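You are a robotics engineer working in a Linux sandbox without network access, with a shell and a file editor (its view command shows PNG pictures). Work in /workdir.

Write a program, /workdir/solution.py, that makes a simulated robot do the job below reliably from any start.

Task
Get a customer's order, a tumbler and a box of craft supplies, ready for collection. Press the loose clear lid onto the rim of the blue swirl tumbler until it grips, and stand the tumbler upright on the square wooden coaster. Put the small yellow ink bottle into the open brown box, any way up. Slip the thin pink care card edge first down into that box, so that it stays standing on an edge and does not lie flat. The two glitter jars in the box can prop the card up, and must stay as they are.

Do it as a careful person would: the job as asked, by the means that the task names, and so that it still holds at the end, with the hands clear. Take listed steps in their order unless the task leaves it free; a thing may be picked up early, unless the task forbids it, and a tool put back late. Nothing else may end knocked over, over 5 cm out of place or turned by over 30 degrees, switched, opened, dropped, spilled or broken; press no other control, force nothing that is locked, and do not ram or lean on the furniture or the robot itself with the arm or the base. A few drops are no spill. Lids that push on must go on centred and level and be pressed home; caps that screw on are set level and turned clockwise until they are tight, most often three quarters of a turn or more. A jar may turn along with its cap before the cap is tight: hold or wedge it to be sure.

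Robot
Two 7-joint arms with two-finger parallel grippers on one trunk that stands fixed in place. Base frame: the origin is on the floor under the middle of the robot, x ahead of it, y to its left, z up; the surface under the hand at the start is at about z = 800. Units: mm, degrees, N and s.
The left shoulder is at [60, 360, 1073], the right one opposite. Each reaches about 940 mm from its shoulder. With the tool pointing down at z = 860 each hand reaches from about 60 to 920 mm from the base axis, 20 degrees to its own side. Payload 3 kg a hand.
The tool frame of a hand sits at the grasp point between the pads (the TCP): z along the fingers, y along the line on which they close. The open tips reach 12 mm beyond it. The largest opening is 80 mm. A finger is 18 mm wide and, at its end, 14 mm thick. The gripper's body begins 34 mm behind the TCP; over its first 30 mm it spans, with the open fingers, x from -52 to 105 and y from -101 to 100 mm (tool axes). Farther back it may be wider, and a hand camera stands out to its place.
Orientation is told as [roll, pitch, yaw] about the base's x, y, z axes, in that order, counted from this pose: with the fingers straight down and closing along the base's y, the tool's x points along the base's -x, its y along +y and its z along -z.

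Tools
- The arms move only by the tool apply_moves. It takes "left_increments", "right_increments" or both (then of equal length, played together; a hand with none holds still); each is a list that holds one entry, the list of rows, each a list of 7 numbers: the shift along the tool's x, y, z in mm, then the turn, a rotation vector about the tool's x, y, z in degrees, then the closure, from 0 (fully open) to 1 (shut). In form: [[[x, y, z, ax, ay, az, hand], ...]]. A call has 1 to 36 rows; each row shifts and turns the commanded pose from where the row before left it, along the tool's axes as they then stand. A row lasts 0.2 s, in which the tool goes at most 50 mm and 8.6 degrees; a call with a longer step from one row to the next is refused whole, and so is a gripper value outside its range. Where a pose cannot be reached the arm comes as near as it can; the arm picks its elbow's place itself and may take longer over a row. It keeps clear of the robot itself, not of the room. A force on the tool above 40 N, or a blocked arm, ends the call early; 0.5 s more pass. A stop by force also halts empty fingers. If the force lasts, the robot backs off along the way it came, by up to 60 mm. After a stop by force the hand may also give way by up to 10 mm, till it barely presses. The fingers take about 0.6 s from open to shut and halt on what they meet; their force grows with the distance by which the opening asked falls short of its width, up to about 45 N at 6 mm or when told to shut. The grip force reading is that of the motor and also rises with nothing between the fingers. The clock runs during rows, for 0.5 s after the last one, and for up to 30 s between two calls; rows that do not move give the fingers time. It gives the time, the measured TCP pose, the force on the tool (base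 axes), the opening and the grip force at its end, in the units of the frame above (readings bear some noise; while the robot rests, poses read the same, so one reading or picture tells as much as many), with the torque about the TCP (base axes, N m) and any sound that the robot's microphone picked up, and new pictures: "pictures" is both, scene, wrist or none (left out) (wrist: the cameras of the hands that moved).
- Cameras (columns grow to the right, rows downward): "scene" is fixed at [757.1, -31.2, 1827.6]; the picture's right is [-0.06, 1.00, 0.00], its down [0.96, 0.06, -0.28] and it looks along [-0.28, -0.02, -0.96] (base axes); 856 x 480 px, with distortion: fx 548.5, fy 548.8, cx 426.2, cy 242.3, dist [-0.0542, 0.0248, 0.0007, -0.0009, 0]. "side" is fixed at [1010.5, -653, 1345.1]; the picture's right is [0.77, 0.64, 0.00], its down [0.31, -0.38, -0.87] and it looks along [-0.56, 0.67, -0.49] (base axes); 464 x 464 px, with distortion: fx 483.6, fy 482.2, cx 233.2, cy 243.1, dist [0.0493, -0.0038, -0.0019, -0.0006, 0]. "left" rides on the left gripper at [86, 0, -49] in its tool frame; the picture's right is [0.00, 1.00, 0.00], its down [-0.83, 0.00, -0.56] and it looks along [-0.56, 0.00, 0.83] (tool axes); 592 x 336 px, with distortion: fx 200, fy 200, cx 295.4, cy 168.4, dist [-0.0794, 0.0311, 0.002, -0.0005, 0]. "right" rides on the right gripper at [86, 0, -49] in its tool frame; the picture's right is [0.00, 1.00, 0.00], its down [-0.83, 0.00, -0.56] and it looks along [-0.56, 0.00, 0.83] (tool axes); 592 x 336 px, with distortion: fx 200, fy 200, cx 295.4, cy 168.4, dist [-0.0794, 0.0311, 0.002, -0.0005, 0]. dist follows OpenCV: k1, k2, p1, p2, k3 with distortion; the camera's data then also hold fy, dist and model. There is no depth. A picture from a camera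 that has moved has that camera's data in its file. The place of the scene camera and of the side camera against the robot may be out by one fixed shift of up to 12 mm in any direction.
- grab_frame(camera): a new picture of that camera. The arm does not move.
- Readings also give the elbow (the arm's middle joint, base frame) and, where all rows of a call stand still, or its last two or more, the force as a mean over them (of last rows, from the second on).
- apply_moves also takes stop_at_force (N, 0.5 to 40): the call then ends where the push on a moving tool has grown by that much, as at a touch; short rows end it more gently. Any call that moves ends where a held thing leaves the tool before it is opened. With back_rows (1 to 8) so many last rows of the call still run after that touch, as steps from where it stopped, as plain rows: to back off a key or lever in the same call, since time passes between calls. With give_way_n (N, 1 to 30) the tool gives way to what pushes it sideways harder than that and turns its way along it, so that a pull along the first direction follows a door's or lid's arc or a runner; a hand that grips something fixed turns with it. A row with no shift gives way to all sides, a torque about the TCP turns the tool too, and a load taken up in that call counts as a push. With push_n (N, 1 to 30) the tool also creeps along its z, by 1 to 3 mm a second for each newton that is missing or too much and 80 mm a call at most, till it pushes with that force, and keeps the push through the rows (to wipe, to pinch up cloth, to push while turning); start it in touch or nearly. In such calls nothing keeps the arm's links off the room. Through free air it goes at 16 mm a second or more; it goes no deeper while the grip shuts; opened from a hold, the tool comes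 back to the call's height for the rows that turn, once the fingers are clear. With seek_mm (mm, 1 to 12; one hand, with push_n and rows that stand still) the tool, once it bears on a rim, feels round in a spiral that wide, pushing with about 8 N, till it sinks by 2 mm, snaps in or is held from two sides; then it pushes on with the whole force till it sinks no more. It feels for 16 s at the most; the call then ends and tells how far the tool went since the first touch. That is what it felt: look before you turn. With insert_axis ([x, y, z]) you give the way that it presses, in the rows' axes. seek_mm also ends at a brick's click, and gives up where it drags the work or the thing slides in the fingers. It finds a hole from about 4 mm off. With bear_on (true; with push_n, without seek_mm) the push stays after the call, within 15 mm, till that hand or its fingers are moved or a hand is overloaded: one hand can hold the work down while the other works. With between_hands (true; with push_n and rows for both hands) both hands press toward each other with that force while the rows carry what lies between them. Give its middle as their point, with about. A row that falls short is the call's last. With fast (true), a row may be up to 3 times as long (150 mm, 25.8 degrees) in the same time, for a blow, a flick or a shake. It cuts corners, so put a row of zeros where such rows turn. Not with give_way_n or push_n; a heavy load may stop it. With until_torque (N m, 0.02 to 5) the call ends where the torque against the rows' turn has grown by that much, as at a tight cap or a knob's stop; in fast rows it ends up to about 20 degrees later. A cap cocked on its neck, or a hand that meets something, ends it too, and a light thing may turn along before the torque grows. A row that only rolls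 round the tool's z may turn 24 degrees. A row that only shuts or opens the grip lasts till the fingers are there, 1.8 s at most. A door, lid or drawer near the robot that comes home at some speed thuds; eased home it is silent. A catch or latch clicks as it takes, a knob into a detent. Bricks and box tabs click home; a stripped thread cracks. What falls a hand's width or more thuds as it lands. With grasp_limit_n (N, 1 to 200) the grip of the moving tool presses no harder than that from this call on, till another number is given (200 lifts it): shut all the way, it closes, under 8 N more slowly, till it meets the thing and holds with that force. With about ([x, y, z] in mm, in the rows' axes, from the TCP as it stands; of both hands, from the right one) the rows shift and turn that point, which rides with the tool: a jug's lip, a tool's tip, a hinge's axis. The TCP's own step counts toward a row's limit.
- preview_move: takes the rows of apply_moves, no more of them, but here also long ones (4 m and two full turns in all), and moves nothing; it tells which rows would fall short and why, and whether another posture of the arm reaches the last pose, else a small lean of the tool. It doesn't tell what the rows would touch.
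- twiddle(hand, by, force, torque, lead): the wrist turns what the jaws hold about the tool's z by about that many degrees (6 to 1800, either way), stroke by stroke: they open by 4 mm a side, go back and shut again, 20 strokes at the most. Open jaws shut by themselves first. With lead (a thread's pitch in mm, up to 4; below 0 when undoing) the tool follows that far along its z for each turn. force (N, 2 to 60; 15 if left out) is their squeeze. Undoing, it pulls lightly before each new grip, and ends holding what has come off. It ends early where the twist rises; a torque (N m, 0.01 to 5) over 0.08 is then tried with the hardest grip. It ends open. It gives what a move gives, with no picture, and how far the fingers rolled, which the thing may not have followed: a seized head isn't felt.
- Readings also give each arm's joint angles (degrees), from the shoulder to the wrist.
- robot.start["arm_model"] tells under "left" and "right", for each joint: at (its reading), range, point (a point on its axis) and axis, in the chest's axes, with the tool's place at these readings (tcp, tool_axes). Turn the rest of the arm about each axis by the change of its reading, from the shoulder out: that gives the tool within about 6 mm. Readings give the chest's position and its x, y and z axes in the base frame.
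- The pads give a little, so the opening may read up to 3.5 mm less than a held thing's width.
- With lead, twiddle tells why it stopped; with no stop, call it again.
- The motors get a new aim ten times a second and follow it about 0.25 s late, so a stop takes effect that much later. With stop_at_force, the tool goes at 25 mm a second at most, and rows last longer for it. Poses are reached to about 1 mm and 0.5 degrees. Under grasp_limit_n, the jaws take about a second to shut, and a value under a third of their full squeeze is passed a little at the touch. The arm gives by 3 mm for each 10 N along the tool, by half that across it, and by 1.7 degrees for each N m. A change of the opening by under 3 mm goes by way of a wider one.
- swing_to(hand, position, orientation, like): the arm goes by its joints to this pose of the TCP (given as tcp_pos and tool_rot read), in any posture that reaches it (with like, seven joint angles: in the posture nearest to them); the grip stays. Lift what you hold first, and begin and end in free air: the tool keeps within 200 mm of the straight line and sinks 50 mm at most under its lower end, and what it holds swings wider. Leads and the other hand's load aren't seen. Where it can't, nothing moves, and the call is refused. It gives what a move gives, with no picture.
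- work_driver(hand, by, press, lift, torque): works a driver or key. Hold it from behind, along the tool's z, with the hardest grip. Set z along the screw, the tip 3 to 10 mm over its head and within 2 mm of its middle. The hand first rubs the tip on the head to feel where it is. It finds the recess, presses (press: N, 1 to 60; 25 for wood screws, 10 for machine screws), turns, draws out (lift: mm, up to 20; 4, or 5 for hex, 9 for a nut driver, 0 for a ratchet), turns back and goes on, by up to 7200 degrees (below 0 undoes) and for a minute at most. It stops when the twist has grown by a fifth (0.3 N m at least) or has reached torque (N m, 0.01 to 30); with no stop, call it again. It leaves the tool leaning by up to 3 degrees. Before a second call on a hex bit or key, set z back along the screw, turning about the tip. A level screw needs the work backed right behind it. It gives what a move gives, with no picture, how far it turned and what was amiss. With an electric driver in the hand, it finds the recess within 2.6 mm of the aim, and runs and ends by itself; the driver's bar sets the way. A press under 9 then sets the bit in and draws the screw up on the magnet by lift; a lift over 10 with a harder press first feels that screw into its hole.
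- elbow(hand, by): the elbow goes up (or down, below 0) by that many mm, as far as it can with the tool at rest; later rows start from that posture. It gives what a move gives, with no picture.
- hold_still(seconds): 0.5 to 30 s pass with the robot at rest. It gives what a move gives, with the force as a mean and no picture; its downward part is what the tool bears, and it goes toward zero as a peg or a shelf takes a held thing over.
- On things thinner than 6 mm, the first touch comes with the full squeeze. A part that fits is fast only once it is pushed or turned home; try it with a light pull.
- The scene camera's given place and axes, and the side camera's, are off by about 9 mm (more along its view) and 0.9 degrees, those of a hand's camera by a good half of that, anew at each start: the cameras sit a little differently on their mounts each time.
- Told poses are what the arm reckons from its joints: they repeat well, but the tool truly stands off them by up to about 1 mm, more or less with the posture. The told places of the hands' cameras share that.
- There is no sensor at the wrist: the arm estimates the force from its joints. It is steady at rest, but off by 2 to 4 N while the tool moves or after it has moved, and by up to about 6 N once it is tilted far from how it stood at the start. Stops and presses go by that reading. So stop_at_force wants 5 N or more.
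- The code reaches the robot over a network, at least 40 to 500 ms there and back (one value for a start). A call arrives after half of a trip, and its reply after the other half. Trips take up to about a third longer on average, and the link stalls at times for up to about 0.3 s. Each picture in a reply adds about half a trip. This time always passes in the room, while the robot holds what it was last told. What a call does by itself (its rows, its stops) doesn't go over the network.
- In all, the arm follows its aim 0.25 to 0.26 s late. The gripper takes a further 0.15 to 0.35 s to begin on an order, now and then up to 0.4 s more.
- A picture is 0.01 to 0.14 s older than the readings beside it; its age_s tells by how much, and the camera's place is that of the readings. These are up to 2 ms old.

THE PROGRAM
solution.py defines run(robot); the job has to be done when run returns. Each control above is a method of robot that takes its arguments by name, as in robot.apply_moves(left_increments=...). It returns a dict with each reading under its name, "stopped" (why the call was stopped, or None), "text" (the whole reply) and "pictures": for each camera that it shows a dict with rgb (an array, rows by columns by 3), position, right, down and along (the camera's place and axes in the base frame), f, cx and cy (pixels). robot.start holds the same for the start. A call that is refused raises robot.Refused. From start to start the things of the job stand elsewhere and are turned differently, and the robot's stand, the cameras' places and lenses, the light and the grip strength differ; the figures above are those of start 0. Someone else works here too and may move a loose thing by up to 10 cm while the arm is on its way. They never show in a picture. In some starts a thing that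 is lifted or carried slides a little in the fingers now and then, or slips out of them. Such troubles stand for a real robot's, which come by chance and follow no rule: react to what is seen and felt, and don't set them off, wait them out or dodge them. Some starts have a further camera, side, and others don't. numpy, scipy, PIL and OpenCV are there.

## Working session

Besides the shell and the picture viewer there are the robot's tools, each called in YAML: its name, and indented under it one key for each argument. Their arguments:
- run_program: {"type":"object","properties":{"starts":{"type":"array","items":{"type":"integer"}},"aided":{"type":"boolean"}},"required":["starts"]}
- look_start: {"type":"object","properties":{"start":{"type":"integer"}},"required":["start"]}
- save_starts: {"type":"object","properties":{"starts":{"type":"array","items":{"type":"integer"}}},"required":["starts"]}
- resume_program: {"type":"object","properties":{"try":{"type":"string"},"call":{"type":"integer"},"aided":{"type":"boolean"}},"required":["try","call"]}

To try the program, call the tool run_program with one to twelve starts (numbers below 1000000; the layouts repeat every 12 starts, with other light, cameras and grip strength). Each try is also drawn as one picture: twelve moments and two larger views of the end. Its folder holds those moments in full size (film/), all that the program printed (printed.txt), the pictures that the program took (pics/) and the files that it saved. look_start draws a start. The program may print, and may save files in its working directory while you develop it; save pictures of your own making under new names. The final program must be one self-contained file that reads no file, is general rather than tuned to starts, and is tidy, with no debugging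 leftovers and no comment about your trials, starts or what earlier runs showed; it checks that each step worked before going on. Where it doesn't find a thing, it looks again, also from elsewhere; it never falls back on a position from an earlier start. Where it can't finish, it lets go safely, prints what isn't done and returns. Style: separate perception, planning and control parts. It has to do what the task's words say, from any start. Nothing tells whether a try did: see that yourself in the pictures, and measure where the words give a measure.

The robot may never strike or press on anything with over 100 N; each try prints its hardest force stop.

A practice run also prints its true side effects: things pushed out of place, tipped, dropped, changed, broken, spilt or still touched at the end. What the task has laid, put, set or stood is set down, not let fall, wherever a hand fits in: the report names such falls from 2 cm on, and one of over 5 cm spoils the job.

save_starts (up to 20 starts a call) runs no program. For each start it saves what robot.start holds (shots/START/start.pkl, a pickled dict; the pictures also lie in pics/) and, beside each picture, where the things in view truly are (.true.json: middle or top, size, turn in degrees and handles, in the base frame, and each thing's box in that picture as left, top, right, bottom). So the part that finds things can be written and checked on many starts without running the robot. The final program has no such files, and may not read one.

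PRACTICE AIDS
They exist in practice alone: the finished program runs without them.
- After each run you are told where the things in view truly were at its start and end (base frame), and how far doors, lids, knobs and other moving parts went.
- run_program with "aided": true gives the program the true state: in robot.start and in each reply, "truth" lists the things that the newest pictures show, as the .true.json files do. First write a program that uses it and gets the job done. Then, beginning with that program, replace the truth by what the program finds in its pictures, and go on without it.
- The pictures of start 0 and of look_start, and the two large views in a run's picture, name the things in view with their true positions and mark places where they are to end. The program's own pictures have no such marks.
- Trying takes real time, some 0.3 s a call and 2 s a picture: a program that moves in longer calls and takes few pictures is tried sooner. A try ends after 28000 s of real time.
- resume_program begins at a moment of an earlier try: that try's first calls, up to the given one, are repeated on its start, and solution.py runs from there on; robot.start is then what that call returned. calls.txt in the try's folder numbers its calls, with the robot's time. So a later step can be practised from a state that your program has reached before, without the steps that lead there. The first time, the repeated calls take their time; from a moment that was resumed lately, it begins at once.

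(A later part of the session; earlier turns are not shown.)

View /workdir/dev/m.png

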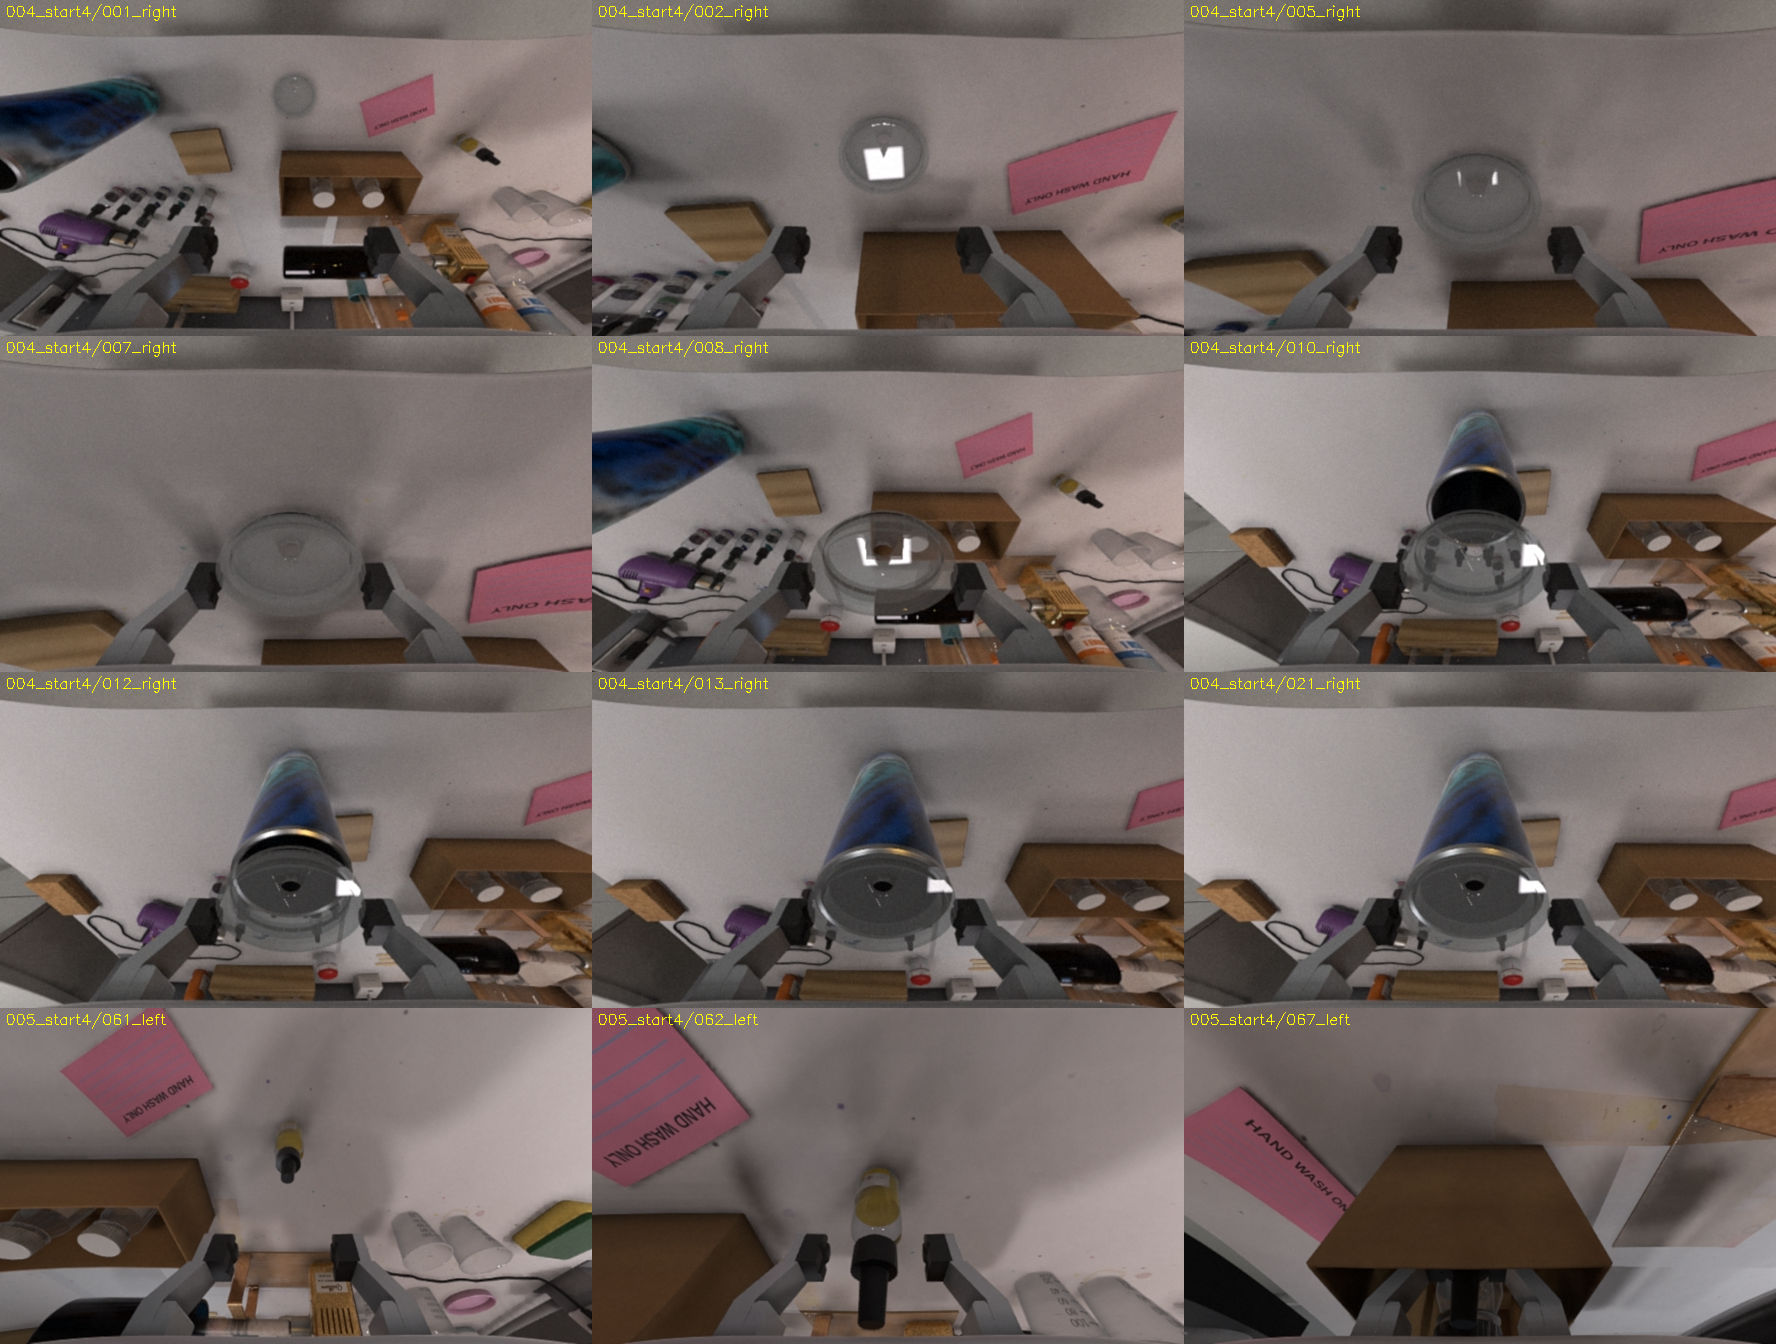

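```bash
mkdir -p /workdir/dev/src && cd /workdir/dev/src && cat > 00_head.py <<'E'
"""Gets a tumbler and a box of craft supplies ready for collection.

The parts, in this order: what is known of the things, perception, planning, control, the job.
Units are mm, degrees and N. A pose is [x, y, z, roll, pitch, yaw] of a hand's grasp point in
the base frame; its yaw is not wrapped, so that it also tells which way the wrist is wound.
"""
import itertools
from dataclasses import dataclass, field

import cv2
import numpy as np
from scipy.ndimage import map_coordinates, maximum_filter
from scipy.optimize import least_squares
from scipy.spatial.transform import Rotation

TABLE = 800.0


class Setback(Exception):
    """A step did not work out; it may be tried again."""


def tool_axes(pose):
    return Rotation.from_euler("xyz", pose[3:], degrees=True).as_matrix() * [-1, 1, -1]


def make_pose(xy, z, yaw, pitch=0.0, roll=0.0):
    return np.array([xy[0], xy[1], z, roll, pitch, yaw], float)


def shifted(pose, offset):
    return pose + np.r_[offset, np.zeros(6 - len(offset))]


def raised(pose, by):
    return shifted(pose, [0, 0, by])


def at_height(pose, z):
    return raised(pose, z - pose[2])


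def heading(angle):
    return np.array([np.cos(np.radians(angle)), np.sin(np.radians(angle))])


def turn_matrix(angle):
    return np.column_stack([heading(angle), heading(angle + 90)])


def wrap(angle, period=360.0):
    return (angle + period / 2) % period - period / 2


def distance(a, b):
    return float(np.linalg.norm(np.subtract(a, b)))


def between(start, goal, step, turn):
    """The poses from start (left out) to goal, at most step mm and turn degrees apart."""
    change = goal - start
    count = max(1.0, np.linalg.norm(change[:3]) / step, np.abs(change[3:]).sum() / turn)
    count = int(np.ceil(count))
    return [start + change * (i + 1) / count for i in range(count)]

E
cat > 30_planning.py <<'E'

# ----------------------------------------------------------------------------------------------
# Planning
# ----------------------------------------------------------------------------------------------

def box_points(x, y, z, spacing=18.0):
    """Points on the surface of the box that spans the three ranges."""
    ticks = [np.linspace(a, b, int(np.ceil((b - a) / spacing)) + 1) for a, b in (x, y, z)]
    grid = np.stack(np.meshgrid(*ticks, indexing="ij"), -1)
    surface = np.ones(grid.shape[:3], bool)
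    surface[1:-1, 1:-1, 1:-1] = False
    return grid[surface]


GRIPPER_BODY = np.vstack([box_points((-22, 22), (-101, 101), (-64, -34)),
                          box_points((-32, 32), (-104, 104), (-100, -64)),
                          box_points((-52, -22), (-22, 22), (-80, -34)),
                          box_points((62, 108), (-24, 24), (-85, -34))])


class ArmModel:
    """Kinematics and rough shape of one arm."""

    def __init__(self, start, side):
        model, chest = start["arm_model"][side], np.array(start["chest position"])
        self.zero = np.array(model["at"])
        self.low, self.high = np.array(model["range"], float).T
        self.low[3] = 30.0  # the elbow is stretched out here
        self.points = np.array(model["point"]) + chest
        self.axes = np.array(model["axis"]) / np.linalg.norm(model["axis"], axis=1)[:, None]
        self.cross = np.array([np.cross(np.eye(3), axis) for axis in self.axes])
        self.tcp = np.array(model["tcp"]) + chest
        self.tool = np.array(model["tool_axes"]).T
        self.inward = 1.0 if side == "right" else -1.0

    def forward(self, joints):
        """The tool's place and axes, and a point on each joint's axis and its direction."""
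        angles = np.radians(joints - self.zero)[:, None, None]
        turns = (np.eye(3) + np.sin(angles) * self.cross
                 + (1 - np.cos(angles)) * self.cross @ self.cross)
        rotation, shift, points, axes = np.eye(3), np.zeros(3), [], []
        for turn, point, axis in zip(turns, self.points, self.axes):
            points.append(rotation @ point + shift)
            axes.append(rotation @ axis)
            rotation = rotation @ turn
            shift = points[-1] - rotation @ point
        return rotation @ self.tcp + shift, rotation @ self.tool, np.array(points), np.array(axes)

    def solve(self, pose, joints, rounds=12):
        """The nearby joint angles that give the pose, or None."""
        wanted = tool_axes(pose)
        for _ in range(rounds):
            tcp, tool, points, axes = self.forward(joints)
            error = np.r_[(pose[:3] - tcp) / 300, Rotation.from_matrix(wanted @ tool.T).as_rotvec()]
            if np.linalg.norm(error) < 3e-3:
                return joints
            jacobian = np.vstack([np.cross(axes, tcp - points).T / 300, axes.T])
            change = jacobian.T @ np.linalg.solve(jacobian @ jacobian.T + 1e-3 * np.eye(6), error)
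            change = np.degrees(change)
            joints = joints + change * min(1.0, 20 / np.abs(change).max())
        return None

    def has_slack(self, joints, margin=8.0):
        return joints is not None and min((joints - self.low).min(),
                                          (self.high - joints).min()) > margin

    def balls(self, joints):
        """Centres and radii of balls that cover the arm from the elbow to the gripper."""
        tcp, tool, points, axes = self.forward(joints)
        elbow, wrist, inward = points[3], points[5], axes[5] * self.inward
        balls = [(tcp - tool[:, 2] * back, 52) for back in (135, 170, 207, 240)]
        balls += [(tcp - tool[:, 2] * 128 + tool[:, 1] * across, 34) for across in (-55, 55)]
        balls += [(wrist, 60), (wrist + inward * 70, 60), (elbow, 95)]
        balls += [(wrist - axes[4] * back + inward * out, radius)
                  for back, out, radius in ((70, 90, 45), (140, 70, 55), (210, 20, 70),
                                            (290, 0, 70))]
        return np.array([b[0] for b in balls]), np.array([b[1] for b in balls], float)

E
cat > /workdir/dev/overlay.py <<'E'
import sys,pickle,json,cv2,numpy as np
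exec(open('dev/src/00_head.py').read()); exec(open('dev/src/30_planning.py').read())
def proj(c,P):
    R=np.array([c['right'],c['down'],c['along']]); X=(P-c['position'])@R.T
    uv,_=cv2.projectPoints(X,np.zeros(3),np.zeros(3),np.array([[c['f'],0,c['cx']],[0,c['fy'],c['cy']],[0,0,1]]),np.array(c['dist']))
    return uv[:,0],X[:,2]
out=[]
for s in (0,2,3,5):
    d=pickle.load(open(f'shots/{s}/start.pkl','rb'))
    c=d['pictures']['scene']; im=cv2.convertScaleAbs(c['rgb'][...,::-1].copy(),alpha=1.5)
    for side in ('left','right'):
        m=ArmModel(d,side); q=np.array(d[side+'_joint angles']); C,r=m.balls(q)
        uv,z=proj(c,C)
        for u,zz,rr in zip(uv,z,r):
            if abs(u).max()<3000: cv2.circle(im,tuple(np.int32(u)),int(rr*c['f']/zz),(0,255,0),1)
        t,R,_,_=m.forward(q); uv,z=proj(c,GRIPPER_BODY@R.T+t)
        for u in uv: cv2.circle(im,tuple(np.int32(u)),0,(0,0,255),1)
    out.append(im)
cv2.imwrite('dev/m.png',np.vstack([np.hstack(out[:2]),np.hstack(out[2:])]))
E
cd /workdir; python dev/overlay.py
```

```text
(no output)
```

View /workdir/dev/m.png

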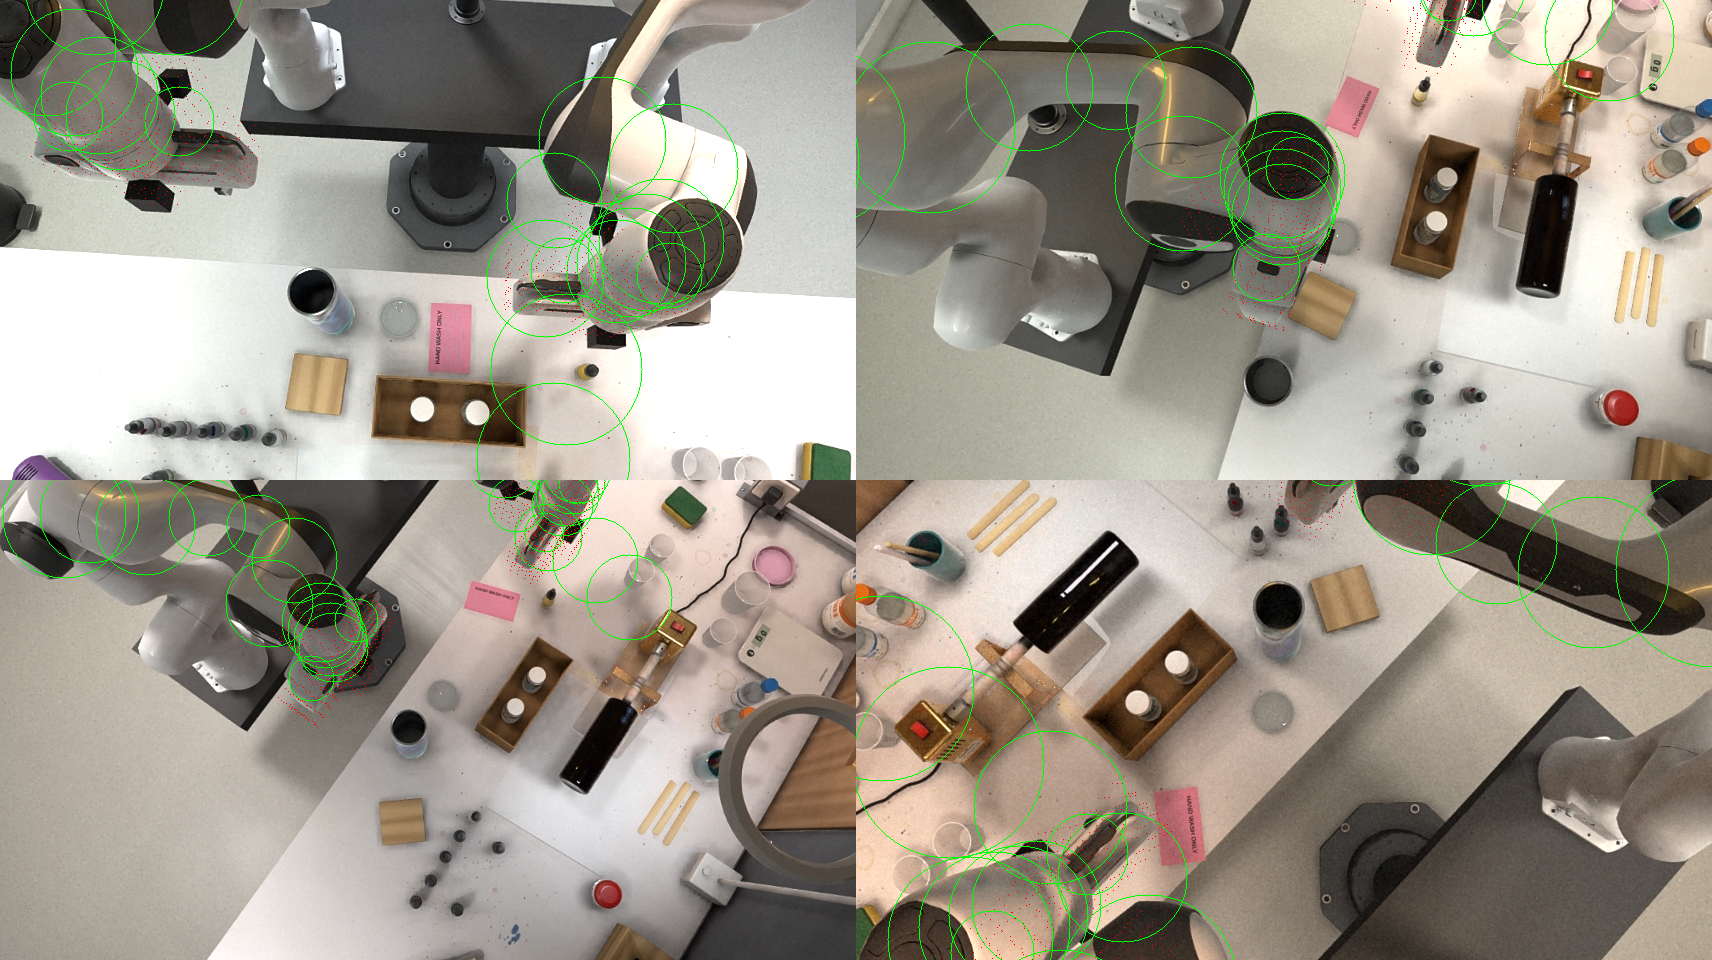

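```bash
cd /workdir/dev/src && python - <<'E'
s=open('30_planning.py').read()
s=s.replace("""        elbow, wrist, inward = points[3], points[5], axes[5] * self.inward
""","""        elbow, wrist = points[3], points[5]
        forearm, inward = axes[4] * self.mirror, axes[5] * self.mirror
""").replace("wrist - axes[4] * back","wrist - forearm * back").replace("self.inward = ","self.mirror = ")
s+='''
@dataclass
class Block:
    """An upright obstacle: a rectangle, widened all round by radius, up to the height top."""
    xy: np.ndarray
    top: float
    half: tuple = (0.0, 0.0)
    radius: float = 0.0
    yaw: float = 0.0

    def gaps(self, points):
        beyond = np.abs((points[:, :2] - self.xy) @ turn_matrix(self.yaw)) - self.half
        side = (np.linalg.norm(np.maximum(beyond, 0), axis=1)
                + np.minimum(beyond.max(axis=1), 0) - self.radius)
        above = points[:, 2] - self.top
        return (np.hypot(np.maximum(side, 0), np.maximum(above, 0))
                + np.minimum(np.maximum(side, above), 0))


def least_gap(points, blocks, radii=0.0):
    return min([np.inf] + [(block.gaps(points) - radii).min() for block in blocks])


def gripper_gap(pose, blocks):
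    return least_gap(GRIPPER_BODY @ tool_axes(pose).T + pose[:3], blocks)


def rehearse(model, joints, route, blocks):
    """The least room that the arm has along the route; minus infinity if it cannot follow it."""
    room = np.inf
    for start, goal in zip(route, route[1:]):
        for pose in between(start, goal, 60, 20):
            joints = model.solve(pose, joints)
            if not model.has_slack(joints):
                return -np.inf
            centres, radii = model.balls(joints)
            room = min(room, gripper_gap(pose, blocks), least_gap(centres, blocks, radii))
    return room


def route_over(start, goal, height):
    """Up to the height, across, and down to the goal."""
    height = max(height, goal[2])
    return [start, at_height(start, max(height, start[2])), at_height(goal, height), goal]

'''
open('30_planning.py','w').write(s)
E
cat > 40_control.py <<'E'

# ----------------------------------------------------------------------------------------------
# Control
# ----------------------------------------------------------------------------------------------

class Dropped(Setback):
    """What the hand held has left it."""


class Hand:
    """One arm: keeps the pose that it was last told (aim) and its newest readings."""

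    def __init__(self, robot, side):
        self.robot, self.side = robot, side
        self.model = ArmModel(robot.start, side)
        self.mount = None
        self.opening = robot.start[side + "_width"]
        self.aim = np.r_[robot.start[side + "_tcp_pos"], robot.start[side + "_tool_rot"]]
        self.read(robot.start)

    def read(self, reply):
        self.reply = reply
        self.pose = np.r_[reply[self.side + "_tcp_pos"], reply[self.side + "_tool_rot"]]
        self.pose[3:] = self.aim[3:] + wrap(self.pose[3:] - self.aim[3:])
        self.joints = np.array(reply[self.side + "_joint angles"])
        self.width = reply[self.side + "_width"]
        self.force = np.array(reply[self.side + "_force"])

    def play(self, poses, **options):
        """One call through the poses. Tells whether it ran to its end."""
        rows, path = [], [self.aim] + poses
        for start, goal in zip(path, poses):
            axes = tool_axes(start)
            turn = Rotation.from_matrix(axes.T @ tool_axes(goal)).as_rotvec(degrees=True)
            rows.append([*map(float, axes.T @ (goal - start)[:3]), *map(float, turn),
                         float(1 - self.opening / 80)])
        reply = self.robot.apply_moves(**{self.side + "_increments": [rows]}, **options)
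        self.aim = path[-1]
        self.read(reply)
        if reply["stopped"] or "out of reach" in reply["text"]:
            self.aim = self.pose.copy()
            return False
        return True

    def follow(self, route, step=40.0, turn=8.0, **options):
        poses = []
        for goal in route:
            start = poses[-1] if poses else self.aim
            if np.abs(goal - start).max() > 1e-6:
                poses += between(start, goal, step, turn)
        return all(self.play(poses[i:i + 36], **options) for i in range(0, len(poses), 36))

    def set_opening(self, opening, **options):
        self.opening = opening
        self.play([self.aim], **options)

E
cat > /workdir/dev/collect.py <<'E'

import pickle
def run(robot):
    log=[]; known={}
    def note(r):
        for t in r.get('truth',[]):
            if 'centre' in t and t['name'] not in ('lid','glitter jar','ink bottle cap'):
                o=known.get(t['name'])
                if o and distance(o['centre'],t['centre'])>3: print('MOVED',t['name'],o['centre'],t['centre'],o['yaw'],t['yaw'],'t',r.get('time_s'),[h.pose.round() for h in H.values()])
                known[t['name']]=t
    H={s:Hand(robot,s) for s in ('left','right')}
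    note(robot.start)
    def blocks():
        return [Block(np.array(known['blue swirl tumbler']['centre'][:2]),1017,radius=37),Block(np.array(known['packing box']['centre'][:2]),893,(125,50),yaw=known['packing box']['yaw']),Block(np.array(known['yellow ink bottle']['centre'][:2]),890,radius=15)]
    def snap(h,tag,cam=None):
        r=robot.grab_frame(camera=cam or h.side); note(r)
        p=dict(r['pictures'][cam or h.side]); rgb=p.pop('rgb'); 
        log.append(dict(tag=tag,side=cam or h.side,pic=p,png=cv2.imencode('.png',rgb)[1],pose=h.pose.copy(),width=h.width,known=dict(known),truth=r.get('truth'),joints={s:H[s].joints for s in H}))
    def go(h,p,height=1085):
        route=route_over(h.aim,p,height) if distance(h.aim[:2],p[:2])>5 or abs(h.aim[5]-p[5])>1 else [h.aim,p]
        room=rehearse(h.model,h.joints,route,blocks())
        if room<12: print('skip',h.side,p,room); return False
        ok=h.follow(route[1:]); h.play([h.aim]); 
        if not ok: print('STOP',h.reply['text'])
        return ok
    L,R=H['left'],H['right']
    go(L,make_pose((420,430),1200,0)); go(R,make_pose((420,-480),1200,0))
    snap(L,'park');snap(R,'park');snap(R,'park','scene')
    def xy(n): return np.array(known[n]['centre'][:2])
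    if 'tumbler lid' not in known: go(R,make_pose((480,-150),1200,0)); snap(R,'survey')
    for yaw,z in ((0,1150),(-60,1060),(30,1060),(120,1060),(180,1060),(60,1110)):
        if go(R,make_pose(xy('blue swirl tumbler'),z,yaw),1060): snap(R,'rim')
    for n,zs in (('wooden coaster',(1085,950)),('tumbler lid',(1085,950,890,855))):
        for yaws in ((0,-45,45,90,135),(180,135,90,45)):
            ok=[y for y in yaws if rehearse(R.model,R.joints,route_over(R.aim,make_pose(xy(n),zs[-1],y),1085),blocks())>12] or [yaws[0]]
            for z in zs:
                if go(R,make_pose(xy(n),z,ok[0])): snap(R,n)
    if go(R,make_pose((850,-270),1100,0,-40)): snap(R,'far')
    go(R,make_pose((420,-480),1200,0))
    for n,ps in (('care card',((0,1085),(-180,960),(-90,960),(0,960),(60,960),(0,880))),('yellow ink bottle',((0,1085),(0,960),(0,915),(-90,1000),(-90,960),(-90,915),(-180,960))),('packing box',((0,1085),(-90,1050),(-90,960),(0,960)))):
        for yaw,z in ps:
            if go(L,make_pose(xy(n),z,yaw)): snap(L,n)
    for p in (make_pose((560,150),1000,-180),make_pose((520,150),1000,-90),make_pose((520,150),950,0,25)):
        if go(L,p): snap(L,'edge')
    go(L,make_pose((420,430),1200,0))
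    pickle.dump(log,open('log.pkl','wb'))
E
cd /workdir; cat dev/src/00_head.py dev/src/30_planning.py dev/src/40_control.py dev/collect.py > solution.py; python -c "import solution"
```

```text
(no output)
```

run_program:
  starts: [20,21,22,23]
  aided: true

```text
start 20: the program ran to its end; ended at 172 s after 110 calls; force stops 0; side effects: none; picture: runs/012_start20/film.png
truly, at the start (base frame, mm): blue swirl tumbler middle [522.0, -212.0, 908.0], turned 38.0 degrees; wooden coaster middle [657.0, -447.0, 806.0], turned -123.0 degrees; yellow ink bottle middle [620.0, 240.0, 843.0], turned 0.0 degrees; packing box middle [700.0, 0.0, 844.0], turned -90.0 degrees; care card middle [513.0, 231.0, 801.0], turned -47.0 degrees; gift carton top [700.0, 0.0, 804.0], turned -90.0 degrees; ink bottle cap middle [620.0, 240.0, 873.0], turned 0.0 degrees; tumbler lid middle [540.0, -100.0, 807.0], turned -90.0 degrees; lid middle [700.0, 45.0, 887.0], turned -90.0 degrees; lid middle [700.0, -45.0, 887.0], turned -90.0 degrees; ink bottle cap middle [765.0, -296.0, 873.0], turned -86.0 degrees; ink bottle cap middle [761.0, -351.0, 873.0], turned -71.0 degrees; glitter jar middle [700.0, 45.0, 847.0], turned -90.0 degrees; ink bottle cap middle [761.0, -408.0, 873.0], turned -70.0 degrees; glitter jar middle [700.0, -45.0, 847.0], turned -90.0 degrees; white ink bottle middle [765.0, -296.0, 843.0], turned -86.0 degrees
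truly, at the end (base frame, mm): blue swirl tumbler middle [522.0, -212.0, 908.0], turned 38.0 degrees; wooden coaster middle [657.0, -447.0, 806.0], turned -123.0 degrees; yellow ink bottle middle [620.0, 240.0, 843.0], turned 0.0 degrees; packing box middle [700.0, 0.0, 844.0], turned -90.0 degrees; care card middle [513.0, 231.0, 801.0], turned -47.0 degrees; ink bottle cap middle [620.0, 240.0, 873.0], turned 0.0 degrees
truly, parts that move: turner switch turns from -12 (shut) to 12 (open) degrees: -12 at the start, -12 to -12 on the way, -12 at the end; drive socket turns from 0 (shut) to 360 (open) degrees: 0 at the start, 0 to 0 on the way, 0 at the end
.0, 833.0] [775.0, 505.0, 833.0] -94.0 -108.0 t None [array([ 621.,  240., 1085.,    0.,    0.,   -0.]), array([ 420., -480., 1201.,    0.,   -0.,    0.])]
MOVED mixing cup [775.0, 505.0, 833.0] [765.0, 420.0, 833.0] -108.0 -94.0 t None [array([621., 240., 961.,   0.,   0.,  -0.]), array([ 420., -480., 1201.,    0.,   -0.,    0.])]
MOVED mixing cup [765.0, 420.0, 833.0] [775.0, 505.0, 833.0] -94.0 -108.0 t None [array([621., 240., 961.,   0.,   0.,  -0.]), array([ 420., -480., 1201.,    0.,   -0.,    0.])]
MOVED mixing cup [775.0, 505.0, 833.0] [765.0, 420.0, 833.0] -108.0 -94.0 t None [array([620., 241., 916.,   0.,   0.,  -0.]), array([ 420., -480., 1201.,    0.,   -0.,    0.])]
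MOVED mixing cup [765.0, 420.0, 833.0] [775.0, 505.0, 833.0] -94.0 -108.0 t None [array([620., 241., 916.,   0.,   0.,  -0.]), array([ 420., -480., 1201.,    0.,   -0.,    0.])]
MOVED mixing cup [775.0, 505.0, 833.0] [765.0, 420.0, 833.0] -108.0 -94.0 t None [array([ 620.,  240., 1001.,    0.,    0.,  -90.]), array([ 420., -480., 1201.,    0.,   -0.,    0.])]
MOVED mixing cup [765.0, 420.0, 833.0] [775.0, 505.0, 833.0] -94.0 -108.0 t None [array([ 620.,  240., 1001.,    0.,    0.,  -90.]), array([ 420., -480., 1201.,    0.,   -0.,    0.])]
MOVED mixing cup [775.0, 505.0, 833.0] [765.0, 420.0, 833.0] -108.0 -94.0 t None [array([620., 241., 961.,   0.,   0., -90.]), array([ 420., -480., 1201.,    0.,   -0.,    0.])]
MOVED mixing cup [765.0, 420.0, 833.0] [775.0, 505.0, 833.0] -94.0 -108.0 t None [array([620., 241., 961.,   0.,   0., -90.]), array([ 420., -480., 1201.,    0.,   -0.,    0.])]
MOVED mixing cup [775.0, 505.0, 833.0] [765.0, 420.0, 833.0] -108.0 -94.0 t None [array([620., 240., 916.,   0.,   0., -90.]), array([ 420., -480., 1201.,    0.,   -0.,    0.])]
MOVED mixing cup [765.0, 420.0, 833.0] [775.0, 505.0, 833.0] -94.0 -108.0 t None [array([620., 240., 916.,   0.,   0., -90.]), array([ 420., -480., 1201.,    0.,   -0.,    0.])]
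MOVED mixing cup [775.0, 505.0, 833.0] [765.0, 420.0, 833.0] -108.0 -94.0 t None [array([ 620.,  241.,  961.,   -0.,    0., -180.]), array([ 420., -480., 1201.,    0.,   -0.,    0.])]
MOVED mixing cup [765.0, 420.0, 833.0] [775.0, 505.0, 833.0] -94.0 -108.0 t None [array([ 620.,  241.,  961.,   -0.,    0., -180.]), array([ 420., -480., 1201.,    0.,   -0.,    0.])]
MOVED mixing cup [775.0, 505.0, 833.0] [765.0, 420.0, 833.0] -108.0 -94.0 t None [array([ 560.,  150., 1001.,   -0.,   -0., -180.]), array([ 420., -480., 1201.,    0.,   -0.,    0.])]

start 21: the program ran to its end; ended at 176 s after 131 calls; force stops 0; side effects: none; picture: runs/012_start21/film.png
truly, at the start (base frame, mm): blue swirl tumbler middle [560.0, -326.0, 908.0], turned 163.0 degrees; wooden coaster middle [478.0, -192.0, 806.0], turned -122.0 degrees; yellow ink bottle middle [570.0, 290.0, 843.0], turned 0.0 degrees; packing box middle [650.0, 50.0, 844.0], turned -90.0 degrees; care card middle [472.0, 180.0, 801.0], turned -93.0 degrees; gift carton top [650.0, 50.0, 804.0], turned -90.0 degrees; lid middle [650.0, 95.0, 887.0], turned -90.0 degrees; ink bottle cap middle [570.0, 290.0, 873.0], turned 0.0 degrees; ink bottle cap middle [715.0, -246.0, 873.0], turned -86.0 degrees; lid middle [650.0, 5.0, 887.0], turned -90.0 degrees; ink bottle cap middle [711.0, -301.0, 873.0], turned -71.0 degrees; ink bottle cap middle [710.0, -358.0, 873.0], turned -70.0 degrees; glitter jar middle [650.0, 95.0, 847.0], turned -90.0 degrees; ink bottle cap middle [797.0, -273.0, 873.0], turned -89.0 degrees; ink bottle cap middle [713.0, -419.0, 873.0], turned -90.0 degrees; white ink bottle middle [715.0, -246.0, 843.0], turned -86.0 degrees
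truly, at the end (base frame, mm): blue swirl tumbler middle [560.0, -326.0, 908.0], turned 163.0 degrees; wooden coaster middle [478.0, -192.0, 806.0], turned -122.0 degrees; yellow ink bottle middle [570.0, 290.0, 843.0], turned 0.0 degrees; packing box middle [650.0, 50.0, 844.0], turned -90.0 degrees; care card middle [472.0, 180.0, 801.0], turned -93.0 degrees; gift carton top [650.0, 50.0, 804.0], turned -90.0 degrees; ink bottle cap middle [570.0, 290.0, 873.0], turned 0.0 degrees; ink bottle cap middle [712.0, -476.0, 873.0], turned -106.0 degrees; ink bottle cap middle [713.0, -419.0, 873.0], turned -90.0 degrees
truly, parts that move: turner switch turns from -12 (shut) to 12 (open) degrees: -12 at the start, -12 to -12 on the way, -12 at the end; drive socket turns from 0 (shut) to 360 (open) degrees: 0 at the start, 0 to 0 on the way, 0 at the end
MOVED mixing cup [715.0, 470.0, 833.0] [725.0, 555.0, 833.0] -94.0 -108.0 t None [array([ 570.,  290., 1085.,    0.,    0.,    0.]), array([ 420., -480., 1200.,    0.,   -0.,    0.])]
MOVED mixing cup [725.0, 555.0, 833.0] [715.0, 470.0, 833.0] -108.0 -94.0 t None [array([570., 291., 960.,   0.,   0.,   0.]), array([ 420., -480., 1200.,    0.,   -0.,    0.])]
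MOVED mixing cup [715.0, 470.0, 833.0] [725.0, 555.0, 833.0] -94.0 -108.0 t None [array([570., 291., 960.,   0.,   0.,   0.]), array([ 420., -480., 1200.,    0.,   -0.,    0.])]
MOVED mixing cup [725.0, 555.0, 833.0] [715.0, 470.0, 833.0] -108.0 -94.0 t None [array([570., 291., 915.,   0.,   0.,   0.]), array([ 420., -480., 1200.,    0.,   -0.,    0.])]
MOVED mixing cup [715.0, 470.0, 833.0] [725.0, 555.0, 833.0] -94.0 -108.0 t None [array([570., 291., 915.,   0.,   0.,   0.]), array([ 420., -480., 1200.,    0.,   -0.,    0.])]
MOVED mixing cup [725.0, 555.0, 833.0] [715.0, 470.0, 833.0] -108.0 -94.0 t None [array([ 570.,  290., 1000.,    0.,    0.,  -90.]), array([ 420., -480., 1200.,    0.,   -0.,    0.])]
MOVED mixing cup [715.0, 470.0, 833.0] [725.0, 555.0, 833.0] -94.0 -108.0 t None [array([ 570.,  290., 1000.,    0.,    0.,  -90.]), array([ 420., -480., 1200.,    0.,   -0.,    0.])]
MOVED mixing cup [725.0, 555.0, 833.0] [715.0, 470.0, 833.0] -108.0 -94.0 t None [array([570., 290., 960.,   0.,   0., -90.]), array([ 420., -480., 1200.,    0.,   -0.,    0.])]
MOVED mixing cup [715.0, 470.0, 833.0] [725.0, 555.0, 833.0] -94.0 -108.0 t None [array([570., 290., 960.,   0.,   0., -90.]), array([ 420., -480., 1200.,    0.,   -0.,    0.])]
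MOVED mixing cup [725.0, 555.0, 833.0] [715.0, 470.0, 833.0] -108.0 -94.0 t None [array([570., 291., 915.,   0.,   0., -90.]), array([ 420., -480., 1200.,    0.,   -0.,    0.])]
MOVED mixing cup [715.0, 470.0, 833.0] [725.0, 555.0, 833.0] -94.0 -108.0 t None [array([570., 291., 915.,   0.,   0., -90.]), array([ 420., -480., 1200.,    0.,   -0.,    0.])]
MOVED mixing cup [725.0, 555.0, 833.0] [715.0, 470.0, 833.0] -108.0 -94.0 t None [array([ 570.,  290.,  961.,    0.,    0., -180.]), array([ 420., -480., 1200.,    0.,   -0.,    0.])]
MOVED mixing cup [715.0, 470.0, 833.0] [725.0, 555.0, 833.0] -94.0 -108.0 t None [array([ 570.,  290.,  961.,    0.,    0., -180.]), array([ 420., -480., 1200.,    0.,   -0.,    0.])]

start 22: the program ran to its end; ended at 185 s after 128 calls; force stops 0; side effects: none; picture: runs/012_start22/film.png
truly, at the start (base frame, mm): blue swirl tumbler middle [540.0, -373.0, 908.0], turned -26.0 degrees; wooden coaster middle [547.0, -171.0, 806.0], turned 93.0 degrees; yellow ink bottle middle [620.0, 290.0, 843.0], turned 0.0 degrees; packing box middle [700.0, 50.0, 844.0], turned -90.0 degrees; care card middle [552.0, 122.0, 801.0], turned -45.0 degrees; ink bottle cap middle [620.0, 290.0, 873.0], turned 0.0 degrees; lid middle [700.0, 95.0, 887.0], turned -90.0 degrees; lid middle [700.0, 5.0, 887.0], turned -90.0 degrees; glitter jar middle [700.0, 95.0, 847.0], turned -90.0 degrees; glitter jar middle [700.0, 5.0, 847.0], turned -90.0 degrees; tumbler lid middle [540.0, -50.0, 807.0], turned -90.0 degrees; turner switch middle [900.0, 354.0, 941.0], turned to -12.0 degrees (shut -12.0, open 12.0); turner arm middle [900.0, 145.0, 896.0], turned 90.0 degrees
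truly, at the end (base frame, mm): blue swirl tumbler middle [540.0, -373.0, 908.0], turned -26.0 degrees; wooden coaster middle [547.0, -171.0, 806.0], turned 93.0 degrees; yellow ink bottle middle [620.0, 290.0, 843.0], turned 0.0 degrees; packing box middle [700.0, 50.0, 844.0], turned -90.0 degrees; care card middle [552.0, 122.0, 801.0], turned -45.0 degrees; ink bottle cap middle [620.0, 290.0, 873.0], turned 0.0 degrees
truly, parts that move: turner switch turns from -12 (shut) to 12 (open) degrees: -12 at the start, -12 to -12 on the way, -12 at the end; drive socket turns from 0 (shut) to 360 (open) degrees: 0 at the start, 0 to 0 on the way, 0 at the end
0, 470.0, 833.0] [775.0, 555.0, 833.0] -94.0 -108.0 t None [array([ 620.,  290., 1085.,    0.,   -0.,   -0.]), array([ 420., -479., 1199.,    0.,    0.,   -0.])]
MOVED mixing cup [775.0, 555.0, 833.0] [765.0, 470.0, 833.0] -108.0 -94.0 t None [array([620., 290., 960.,   0.,  -0.,  -0.]), array([ 420., -479., 1199.,    0.,    0.,   -0.])]
MOVED mixing cup [765.0, 470.0, 833.0] [775.0, 555.0, 833.0] -94.0 -108.0 t None [array([620., 290., 960.,   0.,  -0.,  -0.]), array([ 420., -479., 1199.,    0.,    0.,   -0.])]
MOVED mixing cup [775.0, 555.0, 833.0] [765.0, 470.0, 833.0] -108.0 -94.0 t None [array([620., 290., 916.,   0.,  -0.,  -0.]), array([ 420., -479., 1199.,    0.,    0.,   -0.])]
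MOVED mixing cup [765.0, 470.0, 833.0] [775.0, 555.0, 833.0] -94.0 -108.0 t None [array([620., 290., 916.,   0.,  -0.,  -0.]), array([ 420., -479., 1199.,    0.,    0.,   -0.])]
MOVED mixing cup [775.0, 555.0, 833.0] [765.0, 470.0, 833.0] -108.0 -94.0 t None [array([ 621.,  290., 1000.,   -0.,    0.,  -90.]), array([ 420., -479., 1199.,    0.,    0.,   -0.])]
MOVED mixing cup [765.0, 470.0, 833.0] [775.0, 555.0, 833.0] -94.0 -108.0 t None [array([ 621.,  290., 1000.,   -0.,    0.,  -90.]), array([ 420., -479., 1199.,    0.,    0.,   -0.])]
MOVED mixing cup [775.0, 555.0, 833.0] [765.0, 470.0, 833.0] -108.0 -94.0 t None [array([620., 290., 960.,  -0.,   0., -90.]), array([ 420., -479., 1199.,    0.,    0.,   -0.])]
MOVED mixing cup [765.0, 470.0, 833.0] [775.0, 555.0, 833.0] -94.0 -108.0 t None [array([620., 290., 960.,  -0.,   0., -90.]), array([ 420., -479., 1199.,    0.,    0.,   -0.])]
MOVED mixing cup [775.0, 555.0, 833.0] [765.0, 470.0, 833.0] -108.0 -94.0 t None [array([620., 290., 915.,  -0.,   0., -90.]), array([ 420., -479., 1199.,    0.,    0.,   -0.])]
MOVED mixing cup [765.0, 470.0, 833.0] [775.0, 555.0, 833.0] -94.0 -108.0 t None [array([620., 290., 915.,  -0.,   0., -90.]), array([ 420., -479., 1199.,    0.,    0.,   -0.])]
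MOVED mixing cup [775.0, 555.0, 833.0] [765.0, 470.0, 833.0] -108.0 -94.0 t None [array([ 620.,  289.,  961.,    0.,   -0., -180.]), array([ 420., -479., 1199.,    0.,    0.,   -0.])]
MOVED mixing cup [765.0, 470.0, 833.0] [775.0, 555.0, 833.0] -94.0 -108.0 t None [array([ 620.,  289.,  961.,    0.,   -0., -180.]), array([ 420., -479., 1199.,    0.,    0.,   -0.])]
MOVED mixing cup [775.0, 555.0, 833.0] [765.0, 470.0, 833.0] -108.0 -94.0 t None [array([520., 149., 950.,   0.,  25.,  -0.]), array([ 420., -479., 1199.,    0.,    0.,   -0.])]

start 23: the program ran to its end; ended at 200 s after 128 calls; force stops 0; side effects: none; picture: runs/012_start23/film.png
truly, at the start (base frame, mm): blue swirl tumbler middle [679.0, -314.0, 908.0], turned 75.0 degrees; wooden coaster middle [602.0, -178.0, 806.0], turned -155.0 degrees; yellow ink bottle middle [620.0, 290.0, 843.0], turned 0.0 degrees; packing box middle [700.0, 50.0, 844.0], turned -90.0 degrees; care card middle [570.0, 119.0, 801.0], turned 107.0 degrees; gift carton top [700.0, 50.0, 804.0], turned -90.0 degrees; ink bottle cap middle [765.0, -246.0, 873.0], turned -86.0 degrees; ink bottle cap middle [761.0, -301.0, 873.0], turned -71.0 degrees; lid middle [700.0, 95.0, 887.0], turned -90.0 degrees; ink bottle cap middle [760.0, -358.0, 873.0], turned -70.0 degrees; lid middle [700.0, 5.0, 887.0], turned -90.0 degrees; ink bottle cap middle [620.0, 290.0, 873.0], turned 0.0 degrees; tumbler lid middle [540.0, -50.0, 807.0], turned -90.0 degrees; white ink bottle middle [765.0, -246.0, 843.0], turned -86.0 degrees; teal ink bottle middle [761.0, -301.0, 843.0], turned -71.0 degrees; ink bottle cap middle [763.0, -419.0, 873.0], turned -90.0 degrees
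truly, at the end (base frame, mm): blue swirl tumbler middle [679.0, -314.0, 908.0], turned 75.0 degrees; wooden coaster middle [602.0, -178.0, 806.0], turned -155.0 degrees; yellow ink bottle middle [620.0, 290.0, 843.0], turned 0.0 degrees; packing box middle [700.0, 50.0, 844.0], turned -90.0 degrees; care card middle [570.0, 119.0, 801.0], turned 107.0 degrees; gift carton top [700.0, 50.0, 804.0], turned -90.0 degrees; ink bottle cap middle [620.0, 290.0, 873.0], turned 0.0 degrees
truly, parts that move: drive socket turns from 0 (shut) to 360 (open) degrees: 0 at the start, 0 to 0 on the way, 0 at the end; turner switch turns from -12 (shut) to 12 (open) degrees: -12 at the start, -12 to -12 on the way, -12 at the end
MOVED mixing cup [765.0, 470.0, 833.0] [775.0, 555.0, 833.0] -94.0 -108.0 t None [array([ 620.,  290., 1085.,   -0.,    0.,   -0.]), array([ 420., -480., 1200.,   -0.,   -0.,   -0.])]
MOVED mixing cup [775.0, 555.0, 833.0] [765.0, 470.0, 833.0] -108.0 -94.0 t None [array([620., 291., 960.,  -0.,   0.,  -0.]), array([ 420., -480., 1200.,   -0.,   -0.,   -0.])]
MOVED mixing cup [765.0, 470.0, 833.0] [775.0, 555.0, 833.0] -94.0 -108.0 t None [array([620., 291., 960.,  -0.,   0.,  -0.]), array([ 420., -480., 1200.,   -0.,   -0.,   -0.])]
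MOVED mixing cup [775.0, 555.0, 833.0] [765.0, 470.0, 833.0] -108.0 -94.0 t None [array([620., 290., 916.,  -0.,   0.,  -0.]), array([ 420., -480., 1200.,   -0.,   -0.,   -0.])]
MOVED mixing cup [765.0, 470.0, 833.0] [775.0, 555.0, 833.0] -94.0 -108.0 t None [array([620., 290., 916.,  -0.,   0.,  -0.]), array([ 420., -480., 1200.,   -0.,   -0.,   -0.])]
MOVED mixing cup [775.0, 555.0, 833.0] [765.0, 470.0, 833.0] -108.0 -94.0 t None [array([ 620.,  290., 1000.,    0.,    0.,  -90.]), array([ 420., -480., 1200.,   -0.,   -0.,   -0.])]
MOVED mixing cup [765.0, 470.0, 833.0] [775.0, 555.0, 833.0] -94.0 -108.0 t None [array([ 620.,  290., 1000.,    0.,    0.,  -90.]), array([ 420., -480., 1200.,   -0.,   -0.,   -0.])]
MOVED mixing cup [775.0, 555.0, 833.0] [765.0, 470.0, 833.0] -108.0 -94.0 t None [array([620., 290., 961.,   0.,   0., -90.]), array([ 420., -480., 1200.,   -0.,   -0.,   -0.])]
MOVED mixing cup [765.0, 470.0, 833.0] [775.0, 555.0, 833.0] -94.0 -108.0 t None [array([620., 290., 961.,   0.,   0., -90.]), array([ 420., -480., 1200.,   -0.,   -0.,   -0.])]
MOVED mixing cup [775.0, 555.0, 833.0] [765.0, 470.0, 833.0] -108.0 -94.0 t None [array([620., 290., 915.,   0.,   0., -90.]), array([ 420., -480., 1200.,   -0.,   -0.,   -0.])]
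MOVED mixing cup [765.0, 470.0, 833.0] [775.0, 555.0, 833.0] -94.0 -108.0 t None [array([620., 290., 915.,   0.,   0., -90.]), array([ 420., -480., 1200.,   -0.,   -0.,   -0.])]
MOVED mixing cup [775.0, 555.0, 833.0] [765.0, 470.0, 833.0] -108.0 -94.0 t None [array([ 620.,  291.,  960.,    0.,    0., -180.]), array([ 420., -480., 1200.,   -0.,   -0.,   -0.])]
MOVED mixing cup [765.0, 470.0, 833.0] [775.0, 555.0, 833.0] -94.0 -108.0 t None [array([ 620.,  291.,  960.,    0.,    0., -180.]), array([ 420., -480., 1200.,   -0.,   -0.,   -0.])]
```

```bash
cd /workdir; sed -i "s/t\['name'\] not in ('lid','glitter jar','ink bottle cap')/t['name'] in ('blue swirl tumbler','tumbler lid','wooden coaster','yellow ink bottle','packing box','care card')/" dev/collect.py; cat dev/src/00_head.py dev/src/30_planning.py dev/src/40_control.py dev/collect.py > solution.py; grep -h -v MOVED runs/012*/printed.txt; ls runs/012_start20
```

```text
skip right [ 540. -100.  950.    0.    0.    0.] -25.295300089280374
skip right [ 540. -100.  890.    0.    0.    0.] -28.753788748764677
skip right [ 540. -100.  855.    0.    0.    0.] -28.753788748764677
skip right [ 540. -100.  950.    0.    0.  180.] -25.295300089280374
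skip right [ 540. -100.  890.    0.    0.  180.] -28.753788748764677
skip right [ 540. -100.  855.    0.    0.  180.] -28.753788748764677
calls.txt
film
film.png
log.pkl
pics
printed.txt
solution.py
```

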